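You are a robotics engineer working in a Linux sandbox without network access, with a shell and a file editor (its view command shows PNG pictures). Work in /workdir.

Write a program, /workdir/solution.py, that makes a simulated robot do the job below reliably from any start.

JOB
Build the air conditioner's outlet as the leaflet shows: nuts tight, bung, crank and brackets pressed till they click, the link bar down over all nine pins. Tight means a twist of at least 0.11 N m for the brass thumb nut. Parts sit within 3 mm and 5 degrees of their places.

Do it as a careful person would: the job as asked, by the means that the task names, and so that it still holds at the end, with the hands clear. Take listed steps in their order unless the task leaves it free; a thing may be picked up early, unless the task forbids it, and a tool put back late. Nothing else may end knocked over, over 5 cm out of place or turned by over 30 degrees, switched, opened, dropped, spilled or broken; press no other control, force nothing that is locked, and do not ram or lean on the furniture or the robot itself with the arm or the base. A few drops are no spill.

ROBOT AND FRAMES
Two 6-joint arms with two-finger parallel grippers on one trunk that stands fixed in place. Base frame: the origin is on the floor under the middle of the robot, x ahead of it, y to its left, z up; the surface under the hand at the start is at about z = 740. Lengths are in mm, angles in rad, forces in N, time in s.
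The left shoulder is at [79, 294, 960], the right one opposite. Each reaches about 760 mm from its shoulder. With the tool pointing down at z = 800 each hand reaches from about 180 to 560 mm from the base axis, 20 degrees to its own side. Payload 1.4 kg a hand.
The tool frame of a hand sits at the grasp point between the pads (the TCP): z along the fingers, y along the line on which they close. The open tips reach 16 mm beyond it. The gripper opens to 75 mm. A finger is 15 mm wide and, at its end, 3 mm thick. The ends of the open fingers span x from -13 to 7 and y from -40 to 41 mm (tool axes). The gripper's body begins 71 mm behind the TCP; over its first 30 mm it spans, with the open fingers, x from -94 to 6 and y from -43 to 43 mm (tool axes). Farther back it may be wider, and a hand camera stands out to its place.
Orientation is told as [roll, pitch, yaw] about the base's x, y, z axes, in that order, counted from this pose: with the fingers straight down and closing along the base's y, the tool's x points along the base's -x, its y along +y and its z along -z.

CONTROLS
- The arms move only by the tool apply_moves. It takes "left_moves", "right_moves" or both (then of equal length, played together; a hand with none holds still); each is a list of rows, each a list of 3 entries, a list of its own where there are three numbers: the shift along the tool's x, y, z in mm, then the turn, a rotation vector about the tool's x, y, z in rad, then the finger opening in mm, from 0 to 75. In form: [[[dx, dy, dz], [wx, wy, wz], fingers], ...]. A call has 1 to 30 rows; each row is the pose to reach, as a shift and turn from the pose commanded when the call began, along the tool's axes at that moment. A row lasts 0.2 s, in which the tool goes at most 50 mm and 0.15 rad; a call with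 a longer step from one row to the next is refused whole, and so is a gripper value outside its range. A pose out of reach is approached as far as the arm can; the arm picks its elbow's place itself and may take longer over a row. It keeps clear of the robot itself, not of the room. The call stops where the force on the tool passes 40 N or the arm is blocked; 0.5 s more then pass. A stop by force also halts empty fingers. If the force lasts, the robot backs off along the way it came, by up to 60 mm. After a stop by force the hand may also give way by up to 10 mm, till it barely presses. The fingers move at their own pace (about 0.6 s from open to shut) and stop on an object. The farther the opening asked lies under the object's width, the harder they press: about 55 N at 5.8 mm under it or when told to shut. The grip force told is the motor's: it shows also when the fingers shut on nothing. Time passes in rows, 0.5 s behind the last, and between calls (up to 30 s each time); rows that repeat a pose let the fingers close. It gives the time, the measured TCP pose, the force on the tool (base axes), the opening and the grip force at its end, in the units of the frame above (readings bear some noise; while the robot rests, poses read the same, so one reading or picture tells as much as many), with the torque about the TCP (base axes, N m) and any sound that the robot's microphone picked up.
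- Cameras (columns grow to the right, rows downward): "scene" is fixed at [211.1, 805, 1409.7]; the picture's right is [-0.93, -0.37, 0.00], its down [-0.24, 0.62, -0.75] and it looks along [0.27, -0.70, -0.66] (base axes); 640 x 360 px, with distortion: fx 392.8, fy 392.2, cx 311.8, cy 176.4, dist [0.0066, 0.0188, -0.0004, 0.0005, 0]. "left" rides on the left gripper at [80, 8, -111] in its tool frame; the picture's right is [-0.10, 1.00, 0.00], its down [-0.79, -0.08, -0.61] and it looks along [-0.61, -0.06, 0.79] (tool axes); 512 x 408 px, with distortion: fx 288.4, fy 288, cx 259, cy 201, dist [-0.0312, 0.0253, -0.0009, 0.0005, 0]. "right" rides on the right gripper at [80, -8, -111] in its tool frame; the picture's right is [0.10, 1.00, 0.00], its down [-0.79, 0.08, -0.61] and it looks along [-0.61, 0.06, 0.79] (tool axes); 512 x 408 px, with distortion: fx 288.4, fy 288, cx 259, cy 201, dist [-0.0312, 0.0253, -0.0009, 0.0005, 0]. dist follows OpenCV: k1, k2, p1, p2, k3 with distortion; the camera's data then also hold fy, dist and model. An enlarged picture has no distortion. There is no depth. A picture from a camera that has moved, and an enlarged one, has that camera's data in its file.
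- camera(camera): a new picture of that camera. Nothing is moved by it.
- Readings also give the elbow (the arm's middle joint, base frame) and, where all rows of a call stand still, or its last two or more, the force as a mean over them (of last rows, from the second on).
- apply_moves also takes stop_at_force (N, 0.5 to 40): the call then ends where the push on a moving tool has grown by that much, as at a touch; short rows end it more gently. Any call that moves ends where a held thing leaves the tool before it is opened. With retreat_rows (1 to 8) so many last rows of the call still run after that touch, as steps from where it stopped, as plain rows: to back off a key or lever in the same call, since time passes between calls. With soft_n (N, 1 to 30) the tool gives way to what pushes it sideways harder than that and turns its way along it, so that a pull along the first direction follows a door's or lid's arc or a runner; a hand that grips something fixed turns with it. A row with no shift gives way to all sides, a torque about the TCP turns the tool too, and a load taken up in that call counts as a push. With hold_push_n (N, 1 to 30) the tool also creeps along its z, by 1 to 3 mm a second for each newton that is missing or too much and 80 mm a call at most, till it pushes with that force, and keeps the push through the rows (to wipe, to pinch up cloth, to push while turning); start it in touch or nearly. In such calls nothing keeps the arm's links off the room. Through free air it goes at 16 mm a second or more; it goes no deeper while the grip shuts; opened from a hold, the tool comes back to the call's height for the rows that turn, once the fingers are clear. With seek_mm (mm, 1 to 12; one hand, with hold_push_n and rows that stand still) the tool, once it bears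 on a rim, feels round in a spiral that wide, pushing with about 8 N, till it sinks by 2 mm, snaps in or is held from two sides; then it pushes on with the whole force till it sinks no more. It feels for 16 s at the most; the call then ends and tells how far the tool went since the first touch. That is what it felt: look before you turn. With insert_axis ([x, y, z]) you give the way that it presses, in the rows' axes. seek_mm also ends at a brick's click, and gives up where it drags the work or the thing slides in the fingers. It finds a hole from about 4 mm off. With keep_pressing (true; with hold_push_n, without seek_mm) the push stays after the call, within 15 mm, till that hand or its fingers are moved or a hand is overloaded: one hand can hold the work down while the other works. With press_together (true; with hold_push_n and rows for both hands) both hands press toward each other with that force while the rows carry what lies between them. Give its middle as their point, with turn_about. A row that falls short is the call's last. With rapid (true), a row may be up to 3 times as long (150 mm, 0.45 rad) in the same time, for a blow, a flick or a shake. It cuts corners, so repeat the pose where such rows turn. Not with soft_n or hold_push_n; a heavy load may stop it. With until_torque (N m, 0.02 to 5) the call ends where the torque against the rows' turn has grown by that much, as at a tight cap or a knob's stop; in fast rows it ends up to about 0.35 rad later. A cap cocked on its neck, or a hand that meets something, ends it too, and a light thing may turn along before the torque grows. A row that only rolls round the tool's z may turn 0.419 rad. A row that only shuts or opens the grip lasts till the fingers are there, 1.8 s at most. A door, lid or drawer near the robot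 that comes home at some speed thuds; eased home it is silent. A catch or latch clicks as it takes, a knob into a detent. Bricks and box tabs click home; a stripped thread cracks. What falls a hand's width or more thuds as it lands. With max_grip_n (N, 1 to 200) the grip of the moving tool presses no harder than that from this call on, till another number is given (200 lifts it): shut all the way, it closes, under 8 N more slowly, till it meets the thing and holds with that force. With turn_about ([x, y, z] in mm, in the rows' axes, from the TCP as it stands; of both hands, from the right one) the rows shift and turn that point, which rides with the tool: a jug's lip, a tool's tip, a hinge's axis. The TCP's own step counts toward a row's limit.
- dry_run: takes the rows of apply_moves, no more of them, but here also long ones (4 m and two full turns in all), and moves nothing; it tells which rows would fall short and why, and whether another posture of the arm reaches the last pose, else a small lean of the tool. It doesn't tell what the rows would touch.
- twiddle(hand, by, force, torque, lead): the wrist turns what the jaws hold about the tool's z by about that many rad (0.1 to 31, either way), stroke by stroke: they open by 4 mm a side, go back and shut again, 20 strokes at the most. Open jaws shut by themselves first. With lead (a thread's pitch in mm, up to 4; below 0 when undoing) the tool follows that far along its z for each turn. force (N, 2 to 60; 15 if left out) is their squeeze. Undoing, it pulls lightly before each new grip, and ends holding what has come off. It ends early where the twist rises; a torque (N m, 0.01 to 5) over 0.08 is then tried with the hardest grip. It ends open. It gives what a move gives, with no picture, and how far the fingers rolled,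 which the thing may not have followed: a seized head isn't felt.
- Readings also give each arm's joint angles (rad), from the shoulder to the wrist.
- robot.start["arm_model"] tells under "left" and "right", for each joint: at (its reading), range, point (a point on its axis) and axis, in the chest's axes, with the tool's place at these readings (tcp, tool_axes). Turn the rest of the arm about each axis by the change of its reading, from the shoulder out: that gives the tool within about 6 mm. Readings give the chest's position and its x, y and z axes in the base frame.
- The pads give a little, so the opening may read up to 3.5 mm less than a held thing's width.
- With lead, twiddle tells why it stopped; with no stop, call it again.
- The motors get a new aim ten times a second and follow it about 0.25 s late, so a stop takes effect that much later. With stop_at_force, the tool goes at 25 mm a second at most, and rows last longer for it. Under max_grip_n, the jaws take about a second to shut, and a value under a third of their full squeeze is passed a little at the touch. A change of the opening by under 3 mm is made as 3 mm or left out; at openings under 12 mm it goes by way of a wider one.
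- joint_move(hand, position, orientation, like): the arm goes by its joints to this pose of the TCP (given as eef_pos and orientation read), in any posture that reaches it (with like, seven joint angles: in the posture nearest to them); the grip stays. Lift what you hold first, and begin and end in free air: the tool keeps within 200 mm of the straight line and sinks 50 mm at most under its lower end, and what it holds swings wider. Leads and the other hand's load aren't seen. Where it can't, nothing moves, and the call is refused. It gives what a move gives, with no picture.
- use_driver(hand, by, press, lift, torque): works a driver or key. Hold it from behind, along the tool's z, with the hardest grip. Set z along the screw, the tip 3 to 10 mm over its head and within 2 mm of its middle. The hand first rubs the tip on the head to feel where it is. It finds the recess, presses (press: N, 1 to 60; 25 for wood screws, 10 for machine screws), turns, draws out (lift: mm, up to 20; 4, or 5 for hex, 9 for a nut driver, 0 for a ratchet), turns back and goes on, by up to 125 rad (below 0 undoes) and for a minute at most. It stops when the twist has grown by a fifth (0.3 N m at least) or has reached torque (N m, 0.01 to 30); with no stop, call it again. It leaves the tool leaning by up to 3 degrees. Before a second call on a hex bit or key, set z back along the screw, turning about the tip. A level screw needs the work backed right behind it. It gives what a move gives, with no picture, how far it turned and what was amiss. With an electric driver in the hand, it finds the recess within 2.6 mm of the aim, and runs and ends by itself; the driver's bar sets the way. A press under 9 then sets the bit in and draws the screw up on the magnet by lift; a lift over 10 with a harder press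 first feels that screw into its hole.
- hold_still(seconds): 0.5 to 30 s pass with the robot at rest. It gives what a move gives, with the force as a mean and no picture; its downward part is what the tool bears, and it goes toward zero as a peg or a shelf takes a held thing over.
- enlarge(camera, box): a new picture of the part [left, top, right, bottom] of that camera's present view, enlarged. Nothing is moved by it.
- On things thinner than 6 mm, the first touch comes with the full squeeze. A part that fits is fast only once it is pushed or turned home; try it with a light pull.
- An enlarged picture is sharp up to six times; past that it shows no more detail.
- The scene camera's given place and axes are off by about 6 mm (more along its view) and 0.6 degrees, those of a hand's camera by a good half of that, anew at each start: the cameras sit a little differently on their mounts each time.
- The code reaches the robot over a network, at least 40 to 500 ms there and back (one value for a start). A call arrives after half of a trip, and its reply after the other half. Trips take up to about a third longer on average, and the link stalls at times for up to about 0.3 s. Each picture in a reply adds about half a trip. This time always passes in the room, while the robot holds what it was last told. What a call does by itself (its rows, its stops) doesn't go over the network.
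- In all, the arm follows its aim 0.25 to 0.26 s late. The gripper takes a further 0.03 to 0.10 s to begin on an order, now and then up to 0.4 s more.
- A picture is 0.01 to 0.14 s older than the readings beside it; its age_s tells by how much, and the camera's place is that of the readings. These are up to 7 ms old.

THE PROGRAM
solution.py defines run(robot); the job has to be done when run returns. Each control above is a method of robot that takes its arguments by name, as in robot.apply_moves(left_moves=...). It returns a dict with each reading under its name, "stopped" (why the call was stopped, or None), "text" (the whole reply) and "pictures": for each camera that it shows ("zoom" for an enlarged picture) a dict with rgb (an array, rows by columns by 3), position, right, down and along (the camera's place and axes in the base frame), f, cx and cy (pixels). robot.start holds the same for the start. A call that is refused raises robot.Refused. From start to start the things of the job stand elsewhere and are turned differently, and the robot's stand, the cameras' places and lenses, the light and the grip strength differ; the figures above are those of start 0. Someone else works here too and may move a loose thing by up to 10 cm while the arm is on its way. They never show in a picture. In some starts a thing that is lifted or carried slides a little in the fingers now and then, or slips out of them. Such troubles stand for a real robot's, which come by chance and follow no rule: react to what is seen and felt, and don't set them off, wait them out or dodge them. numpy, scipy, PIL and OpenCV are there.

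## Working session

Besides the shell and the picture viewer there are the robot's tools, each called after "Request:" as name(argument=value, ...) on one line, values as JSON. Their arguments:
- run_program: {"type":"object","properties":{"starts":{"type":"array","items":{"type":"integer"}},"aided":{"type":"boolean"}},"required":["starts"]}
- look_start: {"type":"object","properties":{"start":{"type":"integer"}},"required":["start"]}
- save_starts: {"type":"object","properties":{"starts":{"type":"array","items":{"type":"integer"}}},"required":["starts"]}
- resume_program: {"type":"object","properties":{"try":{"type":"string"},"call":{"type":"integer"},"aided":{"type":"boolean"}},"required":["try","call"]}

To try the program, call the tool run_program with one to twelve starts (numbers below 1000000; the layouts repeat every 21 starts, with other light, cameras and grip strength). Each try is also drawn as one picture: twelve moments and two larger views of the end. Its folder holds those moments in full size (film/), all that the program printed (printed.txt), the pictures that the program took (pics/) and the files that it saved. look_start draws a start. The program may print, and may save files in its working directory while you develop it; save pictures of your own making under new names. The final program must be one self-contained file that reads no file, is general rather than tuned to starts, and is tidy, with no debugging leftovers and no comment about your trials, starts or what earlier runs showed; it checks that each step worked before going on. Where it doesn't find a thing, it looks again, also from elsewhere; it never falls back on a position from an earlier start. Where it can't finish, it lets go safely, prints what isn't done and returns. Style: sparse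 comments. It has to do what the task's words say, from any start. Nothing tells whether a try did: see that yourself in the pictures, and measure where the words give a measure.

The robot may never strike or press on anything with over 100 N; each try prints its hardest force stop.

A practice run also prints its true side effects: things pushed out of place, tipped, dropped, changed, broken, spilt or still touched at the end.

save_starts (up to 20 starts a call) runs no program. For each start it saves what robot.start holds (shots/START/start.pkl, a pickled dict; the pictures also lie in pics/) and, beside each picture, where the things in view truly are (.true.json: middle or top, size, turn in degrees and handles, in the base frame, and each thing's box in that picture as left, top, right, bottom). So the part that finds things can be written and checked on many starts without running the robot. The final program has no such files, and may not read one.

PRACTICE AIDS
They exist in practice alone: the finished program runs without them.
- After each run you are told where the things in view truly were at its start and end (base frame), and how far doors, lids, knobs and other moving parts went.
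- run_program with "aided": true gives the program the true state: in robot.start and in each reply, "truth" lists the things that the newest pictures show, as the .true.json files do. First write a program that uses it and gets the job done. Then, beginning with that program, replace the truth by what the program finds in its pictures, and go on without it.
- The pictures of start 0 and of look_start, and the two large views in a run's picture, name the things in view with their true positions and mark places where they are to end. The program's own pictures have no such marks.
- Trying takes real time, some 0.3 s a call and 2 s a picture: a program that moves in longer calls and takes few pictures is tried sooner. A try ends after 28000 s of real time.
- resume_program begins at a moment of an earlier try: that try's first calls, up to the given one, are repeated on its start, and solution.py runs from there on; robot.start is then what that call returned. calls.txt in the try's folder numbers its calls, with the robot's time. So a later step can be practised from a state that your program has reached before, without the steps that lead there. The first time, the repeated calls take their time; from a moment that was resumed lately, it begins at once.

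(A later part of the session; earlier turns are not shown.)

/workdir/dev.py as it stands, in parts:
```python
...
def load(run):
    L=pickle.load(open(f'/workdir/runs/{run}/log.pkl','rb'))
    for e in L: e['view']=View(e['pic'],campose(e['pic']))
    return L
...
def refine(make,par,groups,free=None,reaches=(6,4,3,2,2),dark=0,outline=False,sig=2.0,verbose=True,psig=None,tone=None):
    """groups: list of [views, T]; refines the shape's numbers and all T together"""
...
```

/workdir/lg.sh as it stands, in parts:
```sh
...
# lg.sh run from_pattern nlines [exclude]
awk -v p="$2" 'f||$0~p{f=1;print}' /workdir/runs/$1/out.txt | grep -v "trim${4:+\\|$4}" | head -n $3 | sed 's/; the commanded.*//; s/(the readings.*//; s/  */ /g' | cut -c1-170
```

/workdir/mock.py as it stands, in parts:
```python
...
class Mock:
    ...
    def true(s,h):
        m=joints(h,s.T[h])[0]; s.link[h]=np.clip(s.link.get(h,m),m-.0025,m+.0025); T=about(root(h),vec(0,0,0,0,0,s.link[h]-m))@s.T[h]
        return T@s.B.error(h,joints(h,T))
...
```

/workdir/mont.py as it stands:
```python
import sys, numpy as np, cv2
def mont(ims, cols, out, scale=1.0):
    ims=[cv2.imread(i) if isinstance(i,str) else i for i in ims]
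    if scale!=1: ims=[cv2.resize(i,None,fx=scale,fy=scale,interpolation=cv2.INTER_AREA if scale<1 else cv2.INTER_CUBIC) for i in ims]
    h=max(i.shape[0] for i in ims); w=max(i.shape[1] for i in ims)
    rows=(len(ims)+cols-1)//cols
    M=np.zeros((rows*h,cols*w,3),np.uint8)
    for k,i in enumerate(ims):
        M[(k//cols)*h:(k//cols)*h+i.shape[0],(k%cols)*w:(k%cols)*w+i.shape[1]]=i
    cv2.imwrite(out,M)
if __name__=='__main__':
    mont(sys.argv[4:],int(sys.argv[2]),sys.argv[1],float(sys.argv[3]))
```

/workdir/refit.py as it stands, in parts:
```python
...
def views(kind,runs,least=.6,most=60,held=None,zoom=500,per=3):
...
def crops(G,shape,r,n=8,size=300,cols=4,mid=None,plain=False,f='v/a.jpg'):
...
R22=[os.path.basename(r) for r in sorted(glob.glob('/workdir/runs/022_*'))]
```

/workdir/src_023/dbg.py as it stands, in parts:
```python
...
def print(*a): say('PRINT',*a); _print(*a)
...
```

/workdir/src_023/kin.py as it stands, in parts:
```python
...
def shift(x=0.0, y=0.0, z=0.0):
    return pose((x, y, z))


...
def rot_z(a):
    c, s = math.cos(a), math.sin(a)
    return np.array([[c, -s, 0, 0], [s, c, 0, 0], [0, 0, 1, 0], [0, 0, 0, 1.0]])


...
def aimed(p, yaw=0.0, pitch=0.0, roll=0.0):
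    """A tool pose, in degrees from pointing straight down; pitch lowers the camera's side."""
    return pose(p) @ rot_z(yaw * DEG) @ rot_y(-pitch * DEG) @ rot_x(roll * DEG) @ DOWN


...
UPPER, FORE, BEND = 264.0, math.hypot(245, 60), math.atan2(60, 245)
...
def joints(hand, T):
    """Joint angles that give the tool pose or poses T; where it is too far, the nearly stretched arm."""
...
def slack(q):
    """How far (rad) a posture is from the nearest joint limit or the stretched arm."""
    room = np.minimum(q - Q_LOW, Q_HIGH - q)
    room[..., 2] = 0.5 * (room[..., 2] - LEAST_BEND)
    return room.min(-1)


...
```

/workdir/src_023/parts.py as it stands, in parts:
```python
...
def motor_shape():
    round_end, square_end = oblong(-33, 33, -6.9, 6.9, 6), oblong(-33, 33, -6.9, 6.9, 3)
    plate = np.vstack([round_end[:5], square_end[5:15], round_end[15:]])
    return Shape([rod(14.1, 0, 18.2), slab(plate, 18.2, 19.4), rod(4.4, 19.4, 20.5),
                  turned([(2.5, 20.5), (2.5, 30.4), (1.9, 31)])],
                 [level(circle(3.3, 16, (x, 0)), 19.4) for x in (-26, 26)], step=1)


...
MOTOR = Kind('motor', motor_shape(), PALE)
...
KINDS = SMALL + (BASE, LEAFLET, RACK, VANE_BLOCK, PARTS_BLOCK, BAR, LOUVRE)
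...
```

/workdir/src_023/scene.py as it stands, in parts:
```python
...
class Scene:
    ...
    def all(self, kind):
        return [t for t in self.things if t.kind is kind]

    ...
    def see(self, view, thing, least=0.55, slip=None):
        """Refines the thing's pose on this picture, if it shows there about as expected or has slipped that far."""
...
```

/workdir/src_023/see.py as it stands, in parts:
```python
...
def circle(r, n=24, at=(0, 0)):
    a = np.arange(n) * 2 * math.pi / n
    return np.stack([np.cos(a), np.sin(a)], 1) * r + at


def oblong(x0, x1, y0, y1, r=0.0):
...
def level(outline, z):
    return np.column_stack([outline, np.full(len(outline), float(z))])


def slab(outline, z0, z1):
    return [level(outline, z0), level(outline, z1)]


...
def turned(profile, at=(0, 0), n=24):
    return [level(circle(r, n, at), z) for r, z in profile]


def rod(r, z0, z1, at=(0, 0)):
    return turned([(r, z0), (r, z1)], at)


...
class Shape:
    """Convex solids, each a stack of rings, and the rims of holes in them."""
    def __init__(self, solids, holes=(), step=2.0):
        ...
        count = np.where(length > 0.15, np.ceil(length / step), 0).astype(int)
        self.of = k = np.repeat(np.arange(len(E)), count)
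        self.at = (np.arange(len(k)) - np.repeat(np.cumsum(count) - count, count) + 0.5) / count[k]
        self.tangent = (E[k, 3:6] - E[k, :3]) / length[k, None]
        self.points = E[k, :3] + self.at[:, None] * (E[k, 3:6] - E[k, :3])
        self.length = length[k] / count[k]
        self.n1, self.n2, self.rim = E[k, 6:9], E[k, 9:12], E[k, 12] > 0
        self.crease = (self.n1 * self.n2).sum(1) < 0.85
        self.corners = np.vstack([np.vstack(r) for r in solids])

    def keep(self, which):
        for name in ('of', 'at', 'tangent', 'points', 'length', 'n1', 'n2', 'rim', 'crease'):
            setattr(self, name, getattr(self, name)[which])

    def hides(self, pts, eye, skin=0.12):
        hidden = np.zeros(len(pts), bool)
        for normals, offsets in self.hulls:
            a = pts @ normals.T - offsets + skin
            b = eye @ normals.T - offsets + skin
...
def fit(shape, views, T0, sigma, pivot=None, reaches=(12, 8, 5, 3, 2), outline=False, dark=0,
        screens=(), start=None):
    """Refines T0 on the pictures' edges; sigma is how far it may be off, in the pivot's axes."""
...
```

```bash
cd /workdir && awk '/FIT bung/{f=1} /FITTED bung/{exit} f' runs/023_start18/out.txt | sed 's/; the commanded.*//; s/(the readings.*//; s/  */ /g' | cut -c1-200 | tail -n 32; grep -c "passed its limit" runs/023_start*/out.txt; tail -3 runs/023_start18/calls.txt | cut -c1-300
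```

```text
 155 c79 v37 held bung 0.95/37 s0 [ 0.2 0. -0.5 0.1 -0.1 0.1] 
 155 c79 at [-1.6 -0. 5.6] [-0.1 0.3 -0.1] F [ 6.1 -2.8 3.7]
 155 c79 misfit [2.3 6.1]
 158 c81 ! l F [ 5.4 -2. 7.3] M [0.06, 0.07, 0.03] z774.9 w 15.2
 158 c82 ! l F [ 3.1 -2.2 10.8] M [0.07, 0.01, -0.01] z774.0 w 15.2
 159 c83 ! l F [-4.1 2.3 13.9] M [0.08, 0.05, 0.0] z773.5 w 15.2
 160 c84 ! l F [-5.1 2.2 14.9] M [0.09, 0.09, -0.02] z772.4 w 15.2
 161 c85 ! l F [-4.8 2.3 17.1] M [0.11, 0.11, -0.03] z772.2 w 15.2
 162 c86 ! l F [ 1.9 -0.7 20.2] M [0.14, 0.22, -0.03] z769.8 w 15.2
 163 c87 ! l F [-2.6 0.6 25.7] M [0.14, 0.18, 0.0] z770.0 w 15.2
 164 c88 ! l F [-2.3 2.2 27.8] M [0.12, 0.18, 0.01] z769.0 w 15.2
 164 c89 ! l F [ 0.3 0.8 27.6] M [0.07, 0.28, 0.05] z766.9 w 15.2
 165 c90 ! l F [-2.1 1.8 30.3] M [0.07, 0.18, 0.0] z763.5 w 15.2
 166 c91 ! l F [-3.9 2. 35.3] M [0.15, 0.18, 0.02] z762.2 w 15.2
 167 c92 ! l F [-6.7 3. 13.3] M [0.02, 0.02, -0.04] z772.7 w 15.2 stopped in row 1 (left hand): the force on the tool passed its limit at 42 N 
 170 c95 v38 see base 0.98/224 s7 [ 0.8 0.3 -0.5 0.2 0.2 0.1] 
 173 c97 v39 see base 0.75/95 s13 [ 0.8 -0.7 -0.3 -0. -0. -0.1] 
 173 c97 v39 held bung 0.97/36 s1 [ 0.1 0.1 -0.5 -0.1 -0.7 0.1] 
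 173 c97 at [ 1.8 -0.7 3.7] [-0.1 -0.7 0.2] F [-5.3 3.1 5.6]
 174 c98 ! l F [ 2.1 -0.4 -3.4] M [0.0, 0.09, -0.01] z771.2 w 15.2 heard: snap stopped in row 3 (left hand): the force on the tool passed its limit at 40 N 
 174 c99 v40 see base 0.94/82 s4 [ 3. -2.5 1.8 0. 0.3 -0. ] 
 174 c99 v40 held bung 0.95/35 s1 [ 0.3 0.1 -0.5 -0.1 -0.4 0.1] 
 174 c99 at [ 4.2 -2.7 1. ] [-0.4 -1.5 0.1] F [ 2.1 -0.4 -3.4]
 174 c99 misfit [ 1.3 -0.5]
 176 c100 ! l F [-1.7 0.6 -2.5] M [0.02, 0.0, -0.02] z770.8 w 15.2 stopped in row 3 (left hand): the force on the tool passed its limit at 40 N 
 176 c100 placed F [-1.7 0.6 -2.5]
 178 c102 ! l F [ 6. -2.1 -2. ] M [0.0, -0.04, 0.0] z780.2 w 31.4 stopped in row 4 (left hand): the force on the tool passed its limit at 40 N 
 178 c103 v41 see base 0.98/226 s23 [-0.3 -1.7 2. -0.1 -0.1 -0.2] 
 178 c104 v42 see base 0.93/96 s1 [ 0. 0. 0.3 0. -0. 0. ] 
 178 c104 v42 see bung 1.00/57 s0 [ 0. -0. 1.3 -0.3 -0.6 -0. ] 
 178 c104 measure bung [-20. 42.1 6.7] [ 0.5 -0.2 90. ] ray [ 0.1 -4.7 8.8] base [482.7 98. ] -90.4
 178 c104 misfit [0.1 1.1]
runs/023_start1/out.txt:0
runs/023_start12/out.txt:0
runs/023_start13/out.txt:0
runs/023_start16/out.txt:3
runs/023_start18/out.txt:6
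runs/023_start5/out.txt:0
runs/023_start6/out.txt:0
runs/023_start8/out.txt:0
runs/023_start9/out.txt:0
1195 2110.3 s camera
1196 2110.8 s camera
1197 2116.2 s apply_moves
```

```bash
cd /workdir && grep -n "passed its limit" runs/023_start18/out.txt | cut -c1-330; awk '/ c91 /{f=1} / c104 /{exit} f' runs/023_start18/out.txt | grep trim; grep -n "carry bung" runs/023_start18/out.txt; ls runs/023_start18 | head -5; ls runs/023_start18/film | head -3
```

```text
92: 167 c92     ! l F [-6.7  3.  13.3] M [0.02, 0.02, -0.04] z772.7 w 15.2 stopped in row 1 (left hand): the force on the tool passed its limit at 42 N (the readings are from after the stop); the commanded pose is now the mea
97: 174 c98     ! l F [ 2.1 -0.4 -3.4] M [0.0, 0.09, -0.01] z771.2 w 15.2 heard: snap stopped in row 3 (left hand): the force on the tool passed its limit at 40 N (the readings are from after the stop); the commanded pose is now the mea
102: 176 c100     ! l F [-1.7  0.6 -2.5] M [0.02, 0.0, -0.02] z770.8 w 15.2 stopped in row 3 (left hand): the force on the tool passed its limit at 40 N (the readings are from after the stop); the commanded pose is now the mea
104: 178 c102     ! l F [ 6.  -2.1 -2. ] M [0.0, -0.04, 0.0] z780.2 w 31.4 stopped in row 4 (left hand): the force on the tool passed its limit at 40 N (the readings are from after the stop); the commanded pose is now the mea
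453: 907 c457     ! r F [-3.6  0.1  7.8] M [0.19, 0.1, 0.01] z802.7 w 27.1 stopped in row 1 (right hand): the force on the tool passed its limit at 41 N (the readings are from after the stop); the commanded pose is now the me
522:1005 c510     ! r F [-0.9 -1.1 12.1] M [-0.73, 2.19, -0.01] z776.8 w 27.1 stopped in row 5 (right hand): the force on the tool passed its limit at 42 N (the readings are from after the stop); the commanded pose is now the me
55: 120 c55  carry bung left w17.0 cost4.4 from [217.5  80.  766.1] y180 t0 to [519.3 121.  771.3] y180 t0 base
calls.txt
film
film.png
fits.pkl
out.txt
00_0s.png
01_52s.png
02_131s.png
```

```bash
cd /workdir && cat dev.py | head -30; python - <<'P'
exec(open('src/kin.py').read())
for p in ((519.3,121,771.3),(523,118,771.3),(527,116,771),(530,116,771)):
    q=joints('left',aimed(p)); print(q.round(2), 'bend',(q[2]-BEND).round(2), slack(q.copy()).round(3))
P
grep -n "^ *1[5-8][0-9] .*trim" runs/023_start18/out.txt | head; grep -n "carry crank" runs/023_start18/out.txt | cut -c1-200
```

```text
import pickle,sys,glob,json,os
from mont import mont
for _f in ['kin','see']+[m for m in ['parts','belief','scene','plan'] if os.path.exists(f'/workdir/src/{m}.py')]: exec(open(f'/workdir/src/{_f}.py').read())
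np.set_printoptions(precision=2,suppress=True,linewidth=170)
def campose(P): return pose(P['position'], Rotation.from_matrix(np.array([P['right'],P['down'],P['along']]).T).as_matrix())
def load(run):
    L=pickle.load(open(f'/workdir/runs/{run}/log.pkl','rb'))
    for e in L: e['view']=View(e['pic'],campose(e['pic']))
    return L
def draw(view,items,k=2,outline=False,gain=1.0,crop=None):
    im=view.raw[:,:,::-1]
    if gain!=1: im=(255*(im/255.)**(1/gain)).astype(np.uint8)
    im=cv2.resize(im,None,fx=k,fy=k,interpolation=cv2.INTER_CUBIC)
    for i,(s,T) in enumerate(items):
        _,uv,n,_,c=edge_points(s,view,T,outline)
        for p in uv: cv2.circle(im,tuple(np.round(((p+.5)*k-.5)*8).astype(int)),6,[(0,0,255),(0,255,0),(255,0,255),(0,255,255)][i%4],-1,cv2.LINE_AA,3)
    if crop is not None: im=im[int(crop[1]*k):int(crop[3]*k),int(crop[0]*k):int(crop[2]*k)]
    return im
def grid(view,box=None,k=3,step=10,gain=1.0):
    if box is None: box=(0,0,view.w,view.h)
    im=view.raw[box[1]:box[3],box[0]:box[2],::-1]
    if gain!=1: im=(255*(im/255.)**(1/gain)).astype(np.uint8)
    im=cv2.resize(im,None,fx=k,fy=k,interpolation=cv2.INTER_CUBIC)
    for x in range(-(-box[0]//step)*step,box[2],step):
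        for y in range(-(-box[1]//step)*step,box[3],step):
            p=(int((x-box[0]+.5)*k),int((y-box[1]+.5)*k)); big=x%(5*step)==0 and y%(5*step)==0
            cv2.circle(im,p,2 if big else 1,(0,0,255),-1)
            if big: cv2.putText(im,f'{x},{y}',(p[0]+3,p[1]-3),0,0.4,(0,255,255),1)
    return im
def ortho(view,T,x0,x1,y0,y1,k=4,step=10,gain=1.0):
[-0.34  1.37  0.44  1.33 -0.   -0.34] bend 0.2 0.0
[-0.34  1.37  0.44  1.33 -0.   -0.34] bend 0.2 0.0
[-0.35  1.38  0.44  1.33 -0.   -0.35] bend 0.2 0.0
[-0.34  1.38  0.44  1.33 -0.   -0.34] bend 0.2 0.0
69: 150 c74       trim [ 0.6 -0.3 -0.9] 0.3
73: 152 c76       trim [ 0.3 -0.   0.6] 0.2
112: 186 c106       trim [-1.1  0.   4.2] 0.4
411: 851 c420  carry crank right w28.1 cost8.6 from [ 481.8 -179.7  773.6] y-154 t50 to [489.3 -67.4 806.1] y88 t40 base
529:1014 c516  carry crank right w28.1 cost9.6 from [ 479.9 -180.6  773.5] y-159 t50 to [486.3 -65.7 806. ] y87 t40 base
```

```bash
cd /workdir && for s in 6 9 18 12 13; do echo "== $s"; grep "turn {\|measure nut" runs/023_start$s/out.txt | grep -B2 -A1 "0.2}" | sed 's/  */ /g; s/ray \[[^]]*\]//' | cut -c1-150 | head -24; done
```

```text
== 6
 521 c261 measure nut [132.1 13.1 24.1] [ 0.4 -1. 0. ]  base [503.1 -27.7] -89.9
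 525 c263 turn {'until_torque': 0.09} False 26 F [5.1 1.5 0.5] M [-0.04, 0.09, -0.06] w 18.1 16.0 yaw80
 531 c265 turn {'until_torque': 0.2} False 24 F [ 3.2 1. -0.1] M [-0.12, -0.13, -0.09] w 17.8 53.3 yaw51
 550 c275 measure nut [131.9 12.8 23.4] [ 0.4 -0.6 -0. ]  base [562.2 -33.3] -115.2
 553 c278 measure nut [132. 12.9 23.5] [ 0.7 -0.6 -0. ]  base [561.7 -33.7] -115.2
 556 c280 turn {'until_torque': 0.09} False 26 F [5.1 3.1 1.3] M [0.01, 0.03, -0.1] w 18.9 16.6 yaw128
 559 c282 turn {'until_torque': 0.2} False 24 F [3.1 1.6 1. ] M [-0.02, 0.01, -0.03] w 18.5 52.9 yaw127
 562 c286 measure nut [131.8 12.7 23.2] [ 0.7 -0.6 0. ]  base [561.7 -33. ] -115.2
--
 833 c406 measure nut [183.8 13.1 24.2] [ 0.6 -0.6 -0. ]  base [564. -31.6] -114.6
 848 c410 turn {'until_torque': 0.09} False 26 F [ 1.8 -0.2 -0.5] M [-0.02, 0.07, -0.04] w 18.1 15.9 yaw-64
 850 c412 turn {'until_torque': 0.2} False 7 F [-4.4 -0.5 -1.1] M [0.06, -0.03, -0.09] w 17.8 53.2 yaw-71
 853 c416 measure nut [183.8 13. 24.3] [-0.6 0.2 0. ]  base [564. -31.7] -114.8
== 9
 591 c305 measure nut [132.1 13.1 24. ] [-0.1 -0.6 -0. ]  base [505.2 115.6] -89.8
 598 c308 turn {'until_torque': 0.09} False 21 F [4.3 2.3 0.1] M [-0.04, -0.06, -0.06] w 18.1 16.4 yaw70
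 602 c310 turn {'until_torque': 0.2} False 24 F [-4.3 -2.5 0.6] M [0.13, 0.04, -0.04] w 17.6 56.6 yaw58
 605 c314 measure nut [132.2 13. 24. ] [-0.6 -0.6 -0. ]  base [517.4 116.5] -96.4
--
 870 c441 measure nut [183.9 13.1 24.4] [ 0.5 -0.5 -0. ]  base [517.6 117.6] -96.0
 883 c445 turn {'until_torque': 0.09} False 26 F [3.7 1.3 0.3] M [0.02, -0.01, 0.0] w 17.8 16.9 yaw-49
 887 c447 turn {'until_torque': 0.2} False 6 F [-1.7 0. 0.3] M [0.02, 0.05, -0.07] w 17.3 56.5 yaw-58
 890 c451 measure nut [183.8 13.1 24.4] [-0.4 0.2 0. ]  base [518.6 118.4] -96.5
== 18
 519 c262 measure nut [132.2 13.1 24.6] [ 0.2 -0.8 -0. ]  base [470.2 103.7] -90.9
 531 c265 turn {'until_torque': 0.09} False 26 F [ 0.3 1.3 -0.3] M [-0.05, 0.06, -0.07] w 17.8 17.0 yaw-54
 533 c267 turn {'until_torque': 0.2} True 2 F [ 0.1 -1.2 1.9] M [0.07, -0.06, 0.29] w 17.5 55.0 yaw-56
 541 c272 measure nut [132. 13.1 24. ] [ 0.3 -0.7 -0. ]  base [470.1 103.4] -91.1
 549 c276 turn {'until_torque': 0.09} False 26 F [-3.5 -2.3 -0.1] M [-0.03, 0.04, -0.07] w 18.2 16.4 yaw120
 551 c278 turn {'until_torque': 0.2} False 24 F [ 3.6 1.8 -0.7] M [-0.07, 0.13, -0.09] w 17.5 56.5 yaw118
 554 c282 measure nut [132. 13.2 24.3] [ 0.5 -0.4 0. ]  base [471.9 103.8] -92.0
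--
 829 c406 measure nut [183.7 13.2 23.8] [ 0.7 -0.7 0. ]  base [473.7 104.8] -91.9
 838 c408 turn {'until_torque': 0.09} False 26 F [-5.5 -1.3 -0.8] M [0.01, 0.02, -0.06] w 18.2 16.4 yaw-42
 841 c410 turn {'until_torque': 0.2} False 9 F [-3.7 -1.1 -0.1] M [-0.01, 0.15, 0.0] w 17.5 53.9 yaw-46
 844 c414 measure nut [183.9 13. 24.5] [-0.2 -0.1 -0. ]  base [474.2 104.2] -92.1
== 12
== 13
```

```bash
cd /workdir && cat refit.py; grep -n "motor" runs/023_start12/out.txt | sed 's/  */ /g' | cut -c1-120 | head -24; grep -n "motor" runs/023_start13/out.txt | sed 's/  */ /g' | cut -c1-120 | head -8
```

```text
from dev import *
import re
def pics(run): return sorted((f for f in glob.glob(f'/workdir/runs/{run}/pics/*.png') if not os.path.basename(f).startswith('000_')),key=lambda f:int(os.path.basename(f).split('_')[0]))
KN={k.name:k for k in KINDS}
def views(kind,runs,least=.6,most=60,held=None,zoom=500,per=3):
    out=[]
    for run in runs:
        F=[f for f in pickle.load(open(f'/workdir/runs/{run}/fits.pkl','rb')) if f['kind']==kind and f['score']>least and f['amount']>25 and held in(None,f['held'])]
        P=pics(run); seen=[]
        for f in F:
            ray=unit(inv(f['C'])[:3,3])
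            if any(ray@r>.985 and h==f['held'] for r,h in seen): continue
            p=json.load(open(P[f['n']-1][:-3]+'json'))
            if p['f']<zoom: continue
            seen.append((ray,f['held'])); p['rgb']=cv2.imread(P[f['n']-1])[:,:,::-1]; v=View(p,f['mount'])
            v.blocked=silhouette(gripper_solids(f['opening']),v,np.eye(4),2+p['f']/288); v.T=np.eye(4)
            for n,T in f['screens']:
                if n in KN and apply(T,KN[n].middle)[2]<apply(f['C'],KN[kind].middle)[2] and KN[n] in SMALL: v.blocked|=silhouette(KN[n].shape.solids,v,T,2)
            v.name=run[4:]+' %d'%f['n']; out.append([[v],f['C']])
    return out[:most]
def crops(G,shape,r,n=8,size=300,cols=4,mid=None,plain=False,f='v/a.jpg'):
    ims=[]
    for (v,),T in G[:n]:
        m=apply(T,shape.corners.mean(0) if mid is None else mid); uv=v.project(m); h=r*v.f[0]/m[2]; k=size/(2*h)
        M=np.array([[k,0,size/2-k*uv[0]],[0,k,size/2-k*uv[1]]]); im=cv2.warpAffine(v.raw[:,:,::-1],M,(size,size),flags=cv2.INTER_CUBIC); im=(255*(im/255.)**.75).astype(np.uint8)
        if not plain:
            for p in edge_points(shape,v,T)[1]: cv2.circle(im,tuple(np.round((p*k+M[:,2])*8).astype(int)),5,(0,0,255),-1,cv2.LINE_AA,3)
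        cv2.putText(im,v.name,(2,12),0,.4,(0,255,255),1); ims.append(im)
    ims+=[ims[0]*0]*(-len(ims)%cols); cv2.imwrite(f,np.vstack([np.hstack(ims[i:i+cols]) for i in range(0,len(ims),cols)]),[cv2.IMWRITE_JPEG_QUALITY,88])
R22=[os.path.basename(r) for r in sorted(glob.glob('/workdir/runs/022_*'))]
45: 102 c51 thing motor [ 690. -248.4 739.3] y100 t0 w1.21
93: 186 c88 FIT motor [158. 13. 3.9] cpu33
95: 196 c92 v40 see motor 0.66/162 s1 [ 1.3 -2.1 -1.1 -0.7 2.1 0.9] BAD
96: 196 c92 examine motor False [ 690. -248.4 739.3] y-80 t0 w1.21
99: 202 c95 v42 see motor 0.71/143 s2 [ 0.5 -0.3 -0.9 -1.1 2.4 0.9] BAD
100: 202 c95 examine motor False [ 690. -248.4 739.3] y-80 t0 w1.21
101: 202 c95 forget motor [ 690. -248.4 739.3] y-80 t0
102: 202 c95 PRINT again: the motor is not where it seemed to be
146: 294 c138 thing motor [570.5 -87.9 743.9] y-12 t0 w1.02
150: 310 c142 v65 see motor 0.35/158 s10 [ 3.3 16.8 1.5 -1.2 -1.4 5.8] BAD
151: 310 c142 examine motor False [570.5 -87.9 743.9] y168 t0 w1.02
154: 320 c145 v67 see motor 0.26/165 s16 [-14. 18.9 1.9 -0.3 -1.2 -1.6] BAD
155: 320 c145 examine motor False [570.5 -87.9 743.9] y-12 t0 w1.02
156: 320 c145 forget motor [570.5 -87.9 743.9] y-12 t0
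157: 320 c145 PRINT again: the motor is not where it seemed to be
202: 413 c188 FITTED motor False base [541.5 124.7 739.8] y-89 t0
203: 413 c188 PRINT not done: motor
45: 99 c51 thing motor [ 719.5 -306.8 739.2] y60 t0 w1.22
98: 186 c92 FIT motor [158. 13. 3.9] cpu38
100: 194 c96 v43 see motor 0.79/141 s2 [ 4.6 -2.2 1.5 1.1 1.9 -0.3] 
101: 194 c96 examine motor True [ 723.7 -308.9 740.1] y60 t2 w1.22
102: 194 c96 PRINT again: no grip reaches the motor and its place
104: 199 c99 v45 see motor 0.79/145 s0 [0.1 1. 0.2 0.2 0.4 0.4] 
105: 199 c99 examine motor True [ 723.7 -307.9 740.2] y60 t2 w1.22
106: 199 c99 PRINT again: no grip reaches the motor and its place
```

```bash
cd /workdir && cat > /tmp/m1.py <<'P'
import sys; sys.path.insert(0,'/workdir')
from refit import *
R=[os.path.basename(r) for r in sorted(glob.glob('/workdir/runs/023_*'))]
G=views('motor',R,most=100); print(len(G))
sel=G[::max(len(G)//12,1)][:12]
crops(sel,MOTOR.shape,40,12,300,4,f='v/a.jpg')
P
python /tmp/m1.py; grep -n "def refine" -A22 dev.py
```

```text
29
51:def refine(make,par,groups,free=None,reaches=(6,4,3,2,2),dark=0,outline=False,sig=2.0,verbose=True,psig=None,tone=None):
52-    """groups: list of [views, T]; refines the shape's numbers and all T together"""
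53-    free=list(par) if free is None else free; p0=dict(par); par=dict(par); m=len(free)
54-    for reach in reaches:
55-        S=make(**par); dP=[]
56-        for n in free:
57-            E=make(**{**par,n:par[n]+1e-3}).edges
58-            dP.append((E[S.of,:3]+S.at[:,None]*(E[S.of,3:6]-E[S.of,:3])-S.points)/1e-3)
59-        dP=np.stack(dP,2); N=m+6*len(groups); rows=[]
60-        for gi,(views,T) in enumerate(groups):
61-            for v in views:
62-                k,uv,n,ln,c=edge_points(S,v,T,outline)
63-                if not len(k): continue
64-                d,g=edge_search(v.img if tone is None else tone(v),uv,n,reach,np.where(S.rim[k],1 if dark<=0 else -1,dark*c))
65-                C=inv(v.T)@T; X=apply(C,S.points[k]); a=n*v.f/X[:,2:]
66-                a=np.column_stack([a,-(a*X[:,:2]).sum(1)/X[:,2]])@C[:3,:3]
67-                rows.append((gi,np.column_stack([np.einsum('ij,ijk->ik',a,dP[k]),a,np.cross(S.points[k],a)]),d,np.minimum(ln/6,1)*g*g/(g*g+9)))
68-        x=np.zeros(N); ps=vec(10,10,10,.1,.1,.1) if psig is None else np.array(psig)
69-        for spread in (.6*reach,.4*reach,.3*reach,.3*reach):
70-            H=np.diag(np.r_[np.full(m,1/sig**2),np.tile(1/ps**2,len(groups))]); b=np.zeros(N); b[:m]=[(p0[n]-par[n])/sig**2 for n in free]; rs=[]
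71-            for gi,J,d,w0 in rows:
72-                ix=np.r_[:m,m+6*gi:m+6*gi+6]; r=d-J@x[ix]; w=w0/(1+(r/spread)**2)**2/max(spread,.7)**2
73-                H[np.ix_(ix,ix)]+=J.T@(J*w[:,None]); b[ix]+=J.T@(w*d); rs.append(np.abs(r)[w0>.1*w0.max()])
```

View /workdir/v/a.jpg

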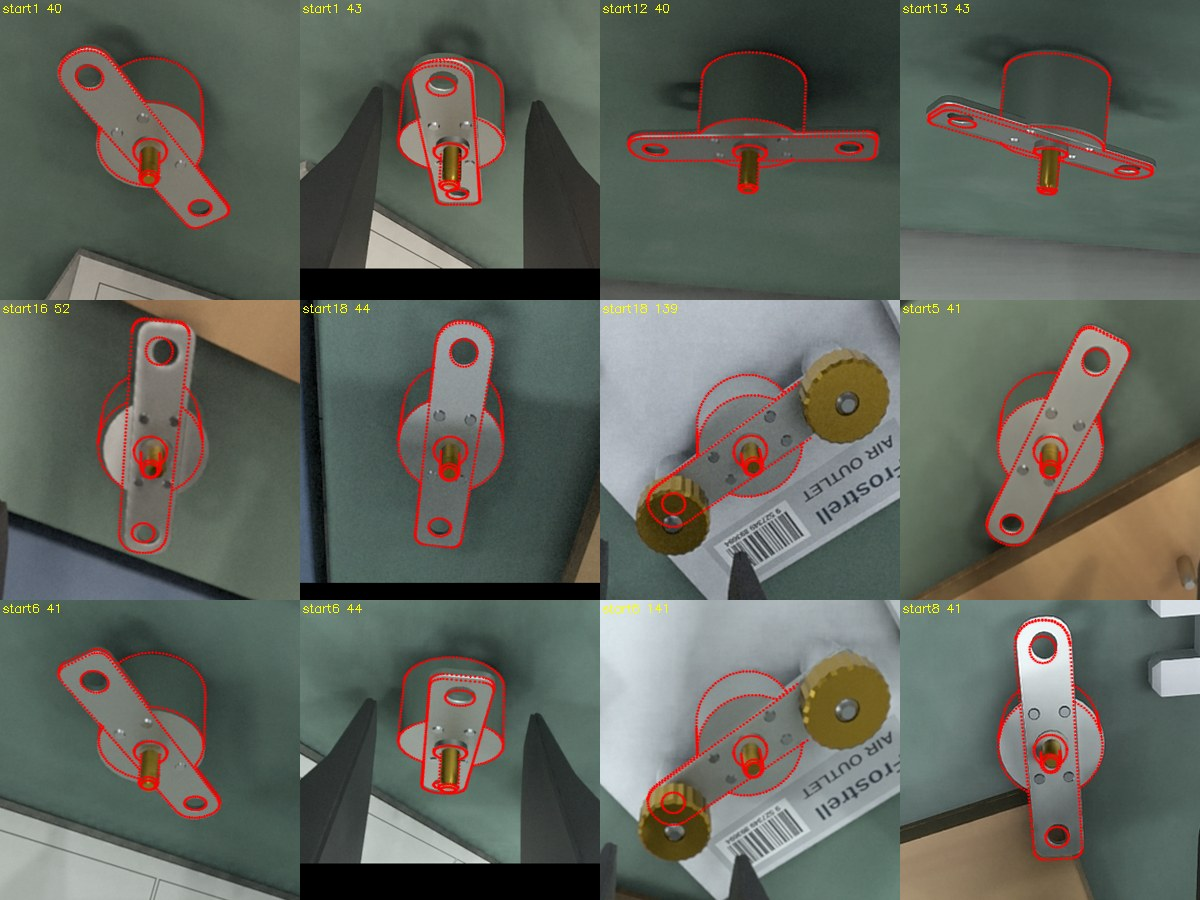

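```bash
cd /workdir && cat > /tmp/m2.py <<'P'
import sys; sys.path.insert(0,'/workdir')
from refit import *
R=[os.path.basename(r) for r in sorted(glob.glob('/workdir/runs/023_*'))]+R22
G=[g for g in views('motor',R,most=100) if int(g[0][0].name.split()[1])<100]; print(len(G))
def make(r=14.1,z0=18.2,z1=20.2,w=7.1,L=33,r1=6,r2=3,hr=3.0,br=4.4,bz=20.6,sr=2.4,sz=30.4,sc=.5,foot=0):
    a,b=oblong(-L,L,-w,w,r1),oblong(-L,L,-w,w,r2)
    plate=np.vstack([a[:5],b[5:15],a[15:]])
    return Shape([rod(r,foot,z0),slab(plate,z0,z1),turned([(sr,z1),(sr,sz),(sr-sc,sz+sc)])],[level(circle(hr,16,(x,0)),z1) for x in (-26,26)],step=1)
par=dict(r=14.1,z0=18.2,z1=20.2,w=7.1,L=33,r1=6,r2=3,hr=3.0,sr=2.4,sz=30.4,foot=0)
for g in G: g[1]=g[1]@shift(z=-.6)
out=refine(make,par,G,[k for k in par if k!='z0'],reaches=(8,6,4,3,2,2))
par=out if isinstance(out,dict) else out[0]
S=make(**par)
print([round(fit(S,g[0],g[1],(.3,.3,.3,.3,.3,.3),None,(3,2)).score,2) for g in G])
sel=G[::max(len(G)//8,1)][:8]
crops(sel,S,38,8,330,4,f='v/a.jpg')
P
python /tmp/m2.py 2>&1 | tail -8
```

```text
32
med res 0.24 r=14.11(0.01) z1=18.21(0.01) w=6.99(0.01) L=32.98(0.02) r1=5.99(0.04) r2=3.49(0.05) hr=3.17(0.01) sr=2.41(0.01) sz=29.50(0.03) foot=0.00(0.03)
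[np.float64(0.85), np.float64(0.79), np.float64(0.91), np.float64(0.91), np.float64(0.78), np.float64(0.75), np.float64(0.88), np.float64(0.86), np.float64(0.82), np.float64(0.84), np.float64(0.83), np.float64(0.82), np.float64(0.85), np.float64(0.84), np.float64(0.81), np.float64(0.82), np.float64(0.85), np.float64(0.92), np.float64(0.81), np.float64(0.8), np.float64(0.87), np.float64(0.77), np.float64(0.82), np.float64(0.81), np.float64(0.86), np.float64(0.71), np.float64(0.87), np.float64(0.79), np.float64(0.78), np.float64(0.85), np.float64(0.85), np.float64(0.74)]
```

View /workdir/v/a.jpg

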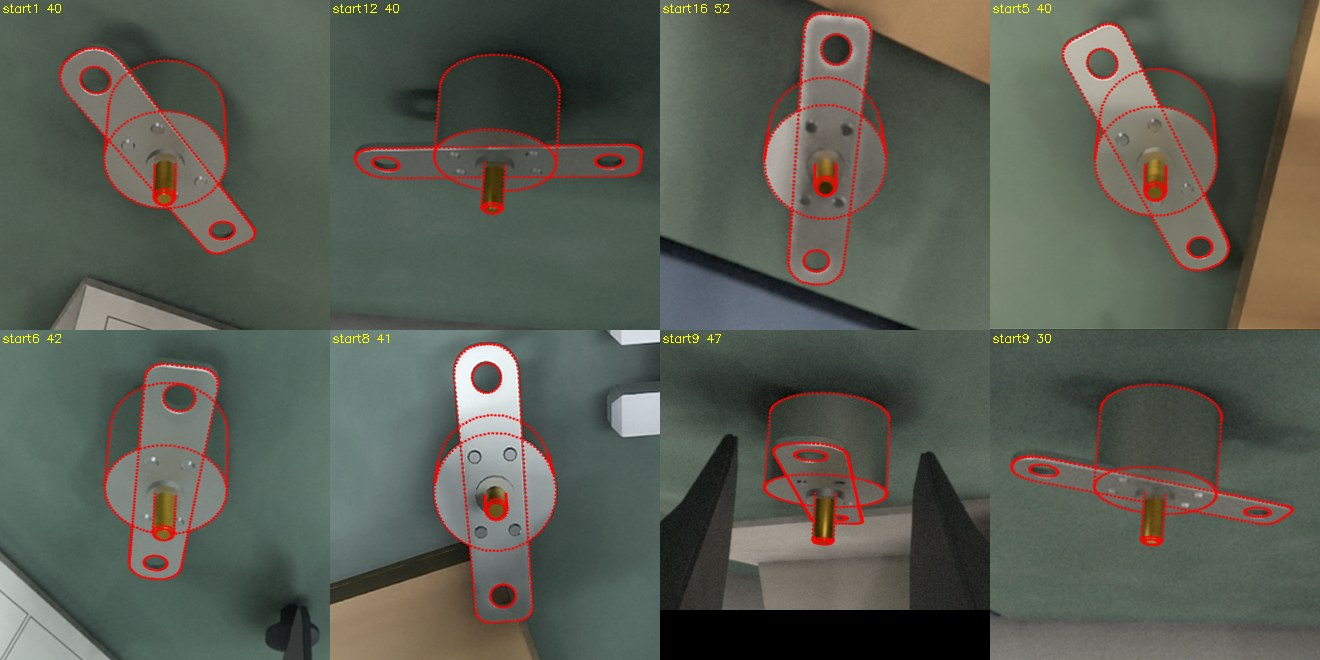

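```bash
cd /workdir && python - <<'P'
import json,glob
for s in (0,10,12):
    for f in sorted(glob.glob(f'shots/{s}/pics/*.true.json'))[:1]+sorted(glob.glob(f'shots/{s}/pics/*scene*.true.json')):
        d=json.load(open(f)); d=d if isinstance(d,list) else d.get('things',d)
        for t in d:
            if any(k in t['name'] for k in ('motor','crank','nut')): print(s,{k:v for k,v in t.items() if k!='box'})
P
grep -h "measure motor\|measure crank" runs/023_start*/out.txt | sed 's/  */ /g' | cut -c1-90
```

```text
0 {'name': 'swing motor', 'centre': [297.0, -333.0, 755.0], 'size': [66.0, 28.0, 31.0], 'yaw': -46.0, 'tilt': 0, 'foot_top_z': [740.0, 771.0]}
0 {'name': 'brass thumb nut', 'centre': [250.0, 75.0, 747.0], 'size': [20.0, 20.0, 14.0], 'yaw': -150.0, 'tilt': 0, 'foot_top_z': [740.0, 754.0]}
0 {'name': 'brass thumb nut', 'centre': [623.0, -145.0, 747.0], 'size': [20.0, 20.0, 14.0], 'yaw': 91.0, 'tilt': 0, 'foot_top_z': [740.0, 754.0]}
0 {'name': 'swing motor', 'centre': [297.0, -333.0, 755.0], 'size': [66.0, 28.0, 31.0], 'yaw': -46.0, 'tilt': 0, 'foot_top_z': [740.0, 771.0]}
0 {'name': 'brass thumb nut', 'centre': [250.0, 75.0, 747.0], 'size': [20.0, 20.0, 14.0], 'yaw': -150.0, 'tilt': 0, 'foot_top_z': [740.0, 754.0]}
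0 {'name': 'brass thumb nut', 'centre': [623.0, -145.0, 747.0], 'size': [20.0, 20.0, 14.0], 'yaw': 91.0, 'tilt': 0, 'foot_top_z': [740.0, 754.0]}
10 {'name': 'swing motor', 'centre': [421.0, -342.0, 759.0], 'size': [66.0, 28.0, 31.0], 'yaw': -85.0, 'tilt': 0, 'foot_top_z': [744.0, 775.0]}
10 {'name': 'brass thumb nut', 'centre': [242.0, -399.0, 762.0], 'size': [20.0, 20.0, 14.0], 'yaw': 65.0, 'tilt': 0, 'foot_top_z': [755.0, 769.0]}
10 {'name': 'brass thumb nut', 'centre': [368.0, -368.0, 762.0], 'size': [20.0, 20.0, 14.0], 'yaw': 89.0, 'tilt': 0, 'foot_top_z': [755.0, 769.0]}
10 {'name': 'swing motor', 'centre': [421.0, -342.0, 759.0], 'size': [66.0, 28.0, 31.0], 'yaw': -85.0, 'tilt': 0, 'foot_top_z': [744.0, 775.0]}
10 {'name': 'brass thumb nut', 'centre': [242.0, -399.0, 762.0], 'size': [20.0, 20.0, 14.0], 'yaw': 65.0, 'tilt': 0, 'foot_top_z': [755.0, 769.0]}
10 {'name': 'brass thumb nut', 'centre': [368.0, -368.0, 762.0], 'size': [20.0, 20.0, 14.0], 'yaw': 89.0, 'tilt': 0, 'foot_top_z': [755.0, 769.0]}
12 {'name': 'swing motor', 'centre': [686.0, -253.0, 755.0], 'size': [66.0, 28.0, 31.0], 'yaw': -77.0, 'tilt': 0, 'foot_top_z': [740.0, 771.0]}
12 {'name': 'brass thumb nut', 'centre': [542.0, -150.0, 762.0], 'size': [20.0, 20.0, 14.0], 'yaw': 3.0, 'tilt': 0, 'foot_top_z': [755.0, 769.0]}
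12 {'name': 'brass thumb nut', 'centre': [350.0, -304.0, 747.0], 'size': [20.0, 20.0, 14.0], 'yaw': -1.0, 'tilt': 0, 'foot_top_z': [740.0, 754.0]}
12 {'name': 'swing motor', 'centre': [686.0, -253.0, 755.0], 'size': [66.0, 28.0, 31.0], 'yaw': -77.0, 'tilt': 0, 'foot_top_z': [740.0, 771.0]}
12 {'name': 'brass thumb nut', 'centre': [542.0, -150.0, 762.0], 'size': [20.0, 20.0, 14.0], 'yaw': 3.0, 'tilt': 0, 'foot_top_z': [755.0, 769.0]}
12 {'name': 'brass thumb nut', 'centre': [350.0, -304.0, 747.0], 'size': [20.0, 20.0, 14.0], 'yaw': -1.0, 'tilt': 0, 'foot_top_z': [740.0, 754.0]}
 208 c120 measure motor [157.8 13.5 5.7] [-0. 1.4 0. ] ray [ 6.2 -1.3 7.7] base [473.5 101
 285 c190 measure motor [158.1 13.1 5.3] [ 0.2 0.1 -0.5] ray [-4.3 0. 9. ] base [502.4 78.
 230 c134 measure motor [158.2 13.2 5.2] [-0.1 -0.1 -0.6] ray [4.2 0.8 9.1] base [471.6 10
 844 c416 measure motor [158.6 13.7 5.1] [ 0.2 -0.5 -0.4] ray [-1.5 -3.1 9.4] base [474.4 
1062 c550 measure crank [158.7 13.7 28.5] [-0.1 -0.1 -0.6] ray [1. 0.4 9.9] base [475.4 10
1070 c554 measure crank [158.4 13.6 25.9] [ 0.1 0. -1. ] ray [ 2.3 -5. 8.3] base [473. 106
 213 c116 measure motor [158.6 13.8 3.7] [0.1 0.3 0.5] ray [-3.9 -1.4 9.1] base [500.2 63.
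 221 c123 measure motor [157.5 12.7 4.7] [-0.3 -0.1 0.5] ray [-7.6 -0.1 6.5] base [503.2 -
 853 c418 measure motor [157.8 12.8 4.7] [ 0.4 -0.6 -2.1] ray [-2. -3.4 9.2] base [564.3 -
 231 c119 measure motor [157.4 13.3 5.4] [ 0.2 -0. -0. ] ray [ 2.9 -0.5 9.6] base [468.9 2
 228 c132 measure motor [157.4 13.7 5.5] [0.3 1.5 1. ] ray [ 8.3 -1.4 5.4] base [506.4 115
 890 c453 measure motor [158.1 13.9 5.6] [ 0.3 0.3 -0.5] ray [-2.8 -3.4 9. ] base [519.1 1
```

```bash
cd /workdir && python - <<'P'
import re
def sub(f,a,b,n=1):
    s=open(f).read(); assert s.count(a)>=1,(f,a); assert n==0 or s.count(a)==n,(f,a,s.count(a)); open(f,'w').write(s.replace(a,b))
# phantom edges
sub('src/see.py',"""        self.corners = np.vstack([np.vstack(r) for r in solids])
""","""        self.corners = np.vstack([np.vstack(r) for r in solids])
        flush = np.zeros(len(k), bool)
        for a, b in ((self.n1, self.n2), (self.n2, self.n1)):
            beyond = self.points + 0.3 * (b - a * (a * b).sum(1, keepdims=True))
            flush |= self.crease & self.holds(beyond - 0.07 * a) & ~self.holds(beyond + 0.07 * a)
        self.keep(~flush)

    def holds(self, pts):
        return np.any([(pts @ normals.T < offsets).all(1) for normals, offsets in self.hulls], 0)
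""")
sub('src/parts.py',"""    round_end, square_end = oblong(-33, 33, -6.9, 6.9, 6), oblong(-33, 33, -6.9, 6.9, 3)
    plate = np.vstack([round_end[:5], square_end[5:15], round_end[15:]])
    return Shape([rod(14.1, 0, 18.2), slab(plate, 18.2, 19.4), rod(4.4, 19.4, 20.5),
                  turned([(2.5, 20.5), (2.5, 30.4), (1.9, 31)])],
                 [level(circle(3.3, 16, (x, 0)), 19.4) for x in (-26, 26)], step=1)
""","""    round_end, square_end = oblong(-33, 33, -7, 7, 6), oblong(-33, 33, -7, 7, 3.5)
    plate = np.vstack([round_end[:5], square_end[5:15], round_end[15:]])
    return Shape([turned([(13.3, 0), (14.1, 1.1), (14.1, 19.4)]), slab(plate, 19.25, 19.4),
                  turned([(2.41, 19.4), (2.41, 30.6), (1.9, 31.1)])],
                 [level(circle(3.17, 16, (x, 0)), 19.4) for x in (-26, 26)], step=1)
""")
P
cat > /tmp/m3.py <<'P'
import sys; sys.path.insert(0,'/workdir')
from refit import *
R=[os.path.basename(r) for r in sorted(glob.glob('/workdir/runs/023_*'))]+R22
G=[g for g in views('motor',R,most=100) if int(g[0][0].name.split()[1])<100]; print(len(G))
S=MOTOR.shape; out=[]
for g in G:
    f=[fit(S,g[0],g[1]@rot_z(a),(2,2,2,2,2,2),None,(8,5,3,2,2)) for a in (0,math.pi)]; g[1]=f[0].T; out.append('%.2f/%.2f'%(f[0].score,f[1].score))
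print(*out)
crops(G[::4],S,38,8,330,4,f='v/a.jpg')
for k in KINDS: print(k.name,len(k.shape.points),end='; ')
P
python /tmp/m3.py
```

```text
32
0.91/0.83 0.86/0.78 0.93/0.80 0.94/0.85 0.82/0.80 0.72/0.71 0.86/0.84 0.96/0.89 0.85/0.78 0.87/0.81 0.90/0.81 0.87/0.79 0.92/0.86 0.88/0.82 0.88/0.86 0.89/0.84 0.90/0.84 0.88/0.84 0.83/0.79 0.84/0.75 0.88/0.78 0.79/0.66 0.90/0.82 0.85/0.70 0.79/0.73 0.61/0.71 0.88/0.86 0.87/0.79 0.81/0.76 0.84/0.77 0.75/0.71 0.67/0.68
bung 864; nut 728; crank 1512; bracket 648; motor 1488; vane 1209; base 3413; leaflet 368; rack 712; vane block 668; parts block 908; link bar 1224; louvre 2260; 
```

View /workdir/v/a.jpg

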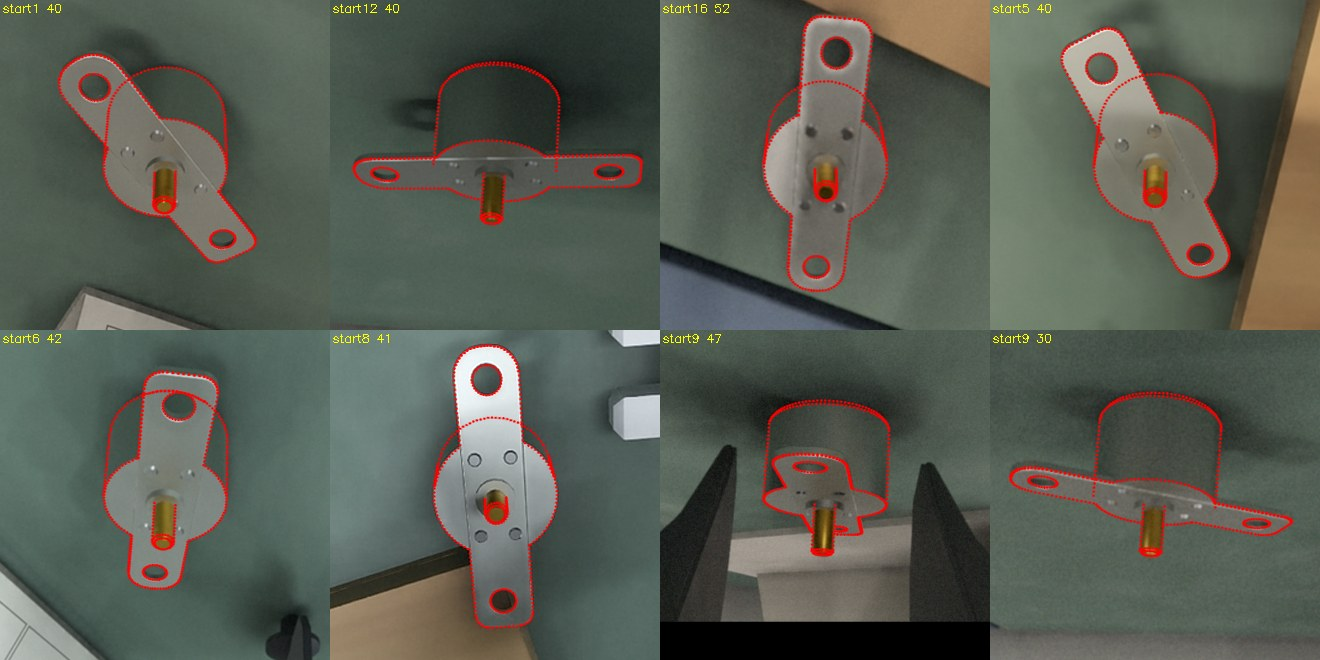

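```bash
cd /workdir && sed -i 's/slab(plate, 19.25, 19.4)/slab(plate, 19.0, 19.4)/' src/parts.py && python /tmp/m3.py | head -2 && cat t_plan.py
```

```text
32
0.98/0.90 0.89/0.80 0.94/0.80 0.90/0.83 0.86/0.81 0.74/0.73 0.89/0.86 0.99/0.91 0.90/0.83 0.89/0.83 0.95/0.85 0.92/0.82 0.98/0.92 0.93/0.87 0.95/0.92 0.95/0.89 0.94/0.88 0.90/0.85 0.74/0.76 0.88/0.78 0.93/0.82 0.85/0.72 0.94/0.84 0.80/0.73 0.75/0.70 0.73/0.71 0.90/0.87 0.94/0.85 0.81/0.78 0.85/0.76 0.72/0.75 0.73/0.72
from off import *
def scene(s):
    B=Belief(startof(runof(s))); S=Scene(B); K={k.name:k for k in KINDS}
    for n,T in pickle.load(open(f'v/scene{s}.pkl','rb')):
        if n in K: t=Thing(K[n],T); S.things.append(t); B.put(t,T,(1,)*6)
        else: setattr(S,n,T)
    for t in S.things:
        if t.kind in SMALL and abs(t.T[2,2])>.98: t.T=shift(*t.T[:3,3])@rot_z(heading(t.T))@(np.eye(4) if t.T[2,2]>0 else rot_x(math.pi))
        if t.kind in SMALL:
            r=min(t.kind.rests,key=lambda r:np.linalg.norm(r[2,:3]-upright(t.kind,t.T)[2,:3])); t.T=upright(t.kind,t.T); d=t.T@inv(r); t.T=pose(d[:3,3])@rot_z(heading(d))@r
            low=apply(t.T,t.kind.shape.corners)[:,2].min(); fl=min((f for f,_ in S.floors(t.middle())),key=lambda f:abs(f-low)); t.T=raised(t.T,fl-low)
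        if t.kind in(BAR,LOUVRE): t.T=shift(*t.T[:2,3],758)@rot_z(heading(t.T))
    S.base=S.all(BASE)[0]; return S
def tilt(T): return math.acos(min(1,-T[2,2]))/DEG
def one(s):
    S=scene(s); P=Planner(S); P.grips=GR; out=[]; t0=time.time()
    for kind,seats,entry in STEPS:
        for i,seat in enumerate(seats):
            goal=Site(seat,S.base,entry,0); L=S.loose(kind)
            if not L: out.append(kind.name+' NONE'); continue
            c=[P.leg(t,goal,detours=False) for t in L] if len(L)>1 else [None]
            t=min(zip(L,c),key=lambda tc:(tc[1].cost if tc[1] else 99+gap(tc[0].T,P.world(goal))[0]))[0]; txt=kind.name[:3]+':'
            for n in range(5):
                leg=P.leg(t,goal,seats[i+1:])
                if leg is None:
                    rel=P.relief(t); txt+='FAIL(%s%s@%s)'%('pick'*int(P.prices(rel,kind,upright(kind,t.T))[0].min()==np.inf),'place'*int(P.prices(rel,kind,P.world(goal))[0].min()==np.inf),t.T[:3,3].round()); break
                A=t.T@leg.G; t.T=P.world(leg.site)@leg.onto; txt+='%s%.0f/%.0f%s '%(leg.hand[0],tilt(A),tilt(t.T@leg.G),'p' if kind is VANE and leg.width>4 or kind is BAR and leg.width>20 else '')
                if leg.site is goal: break
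            t.seat=seat; out.append(txt.strip().replace(' ',','))
    return f'{s} {time.time()-t0:.0f}s '+' '.join(out)
t0=time.time(); GR={k:Grips(k) for k in HOLDS}
if __name__=='__main__':
    print(time.time()-t0,len(CLOUD),{k.name:len(g.G) for k,g in GR.items()})
    from multiprocessing import Pool
    cv2.setNumThreads(1)
    for r in Pool(2).imap(one,[int(a) for a in sys.argv[1:]] or range(20)): print(r,flush=True)
```

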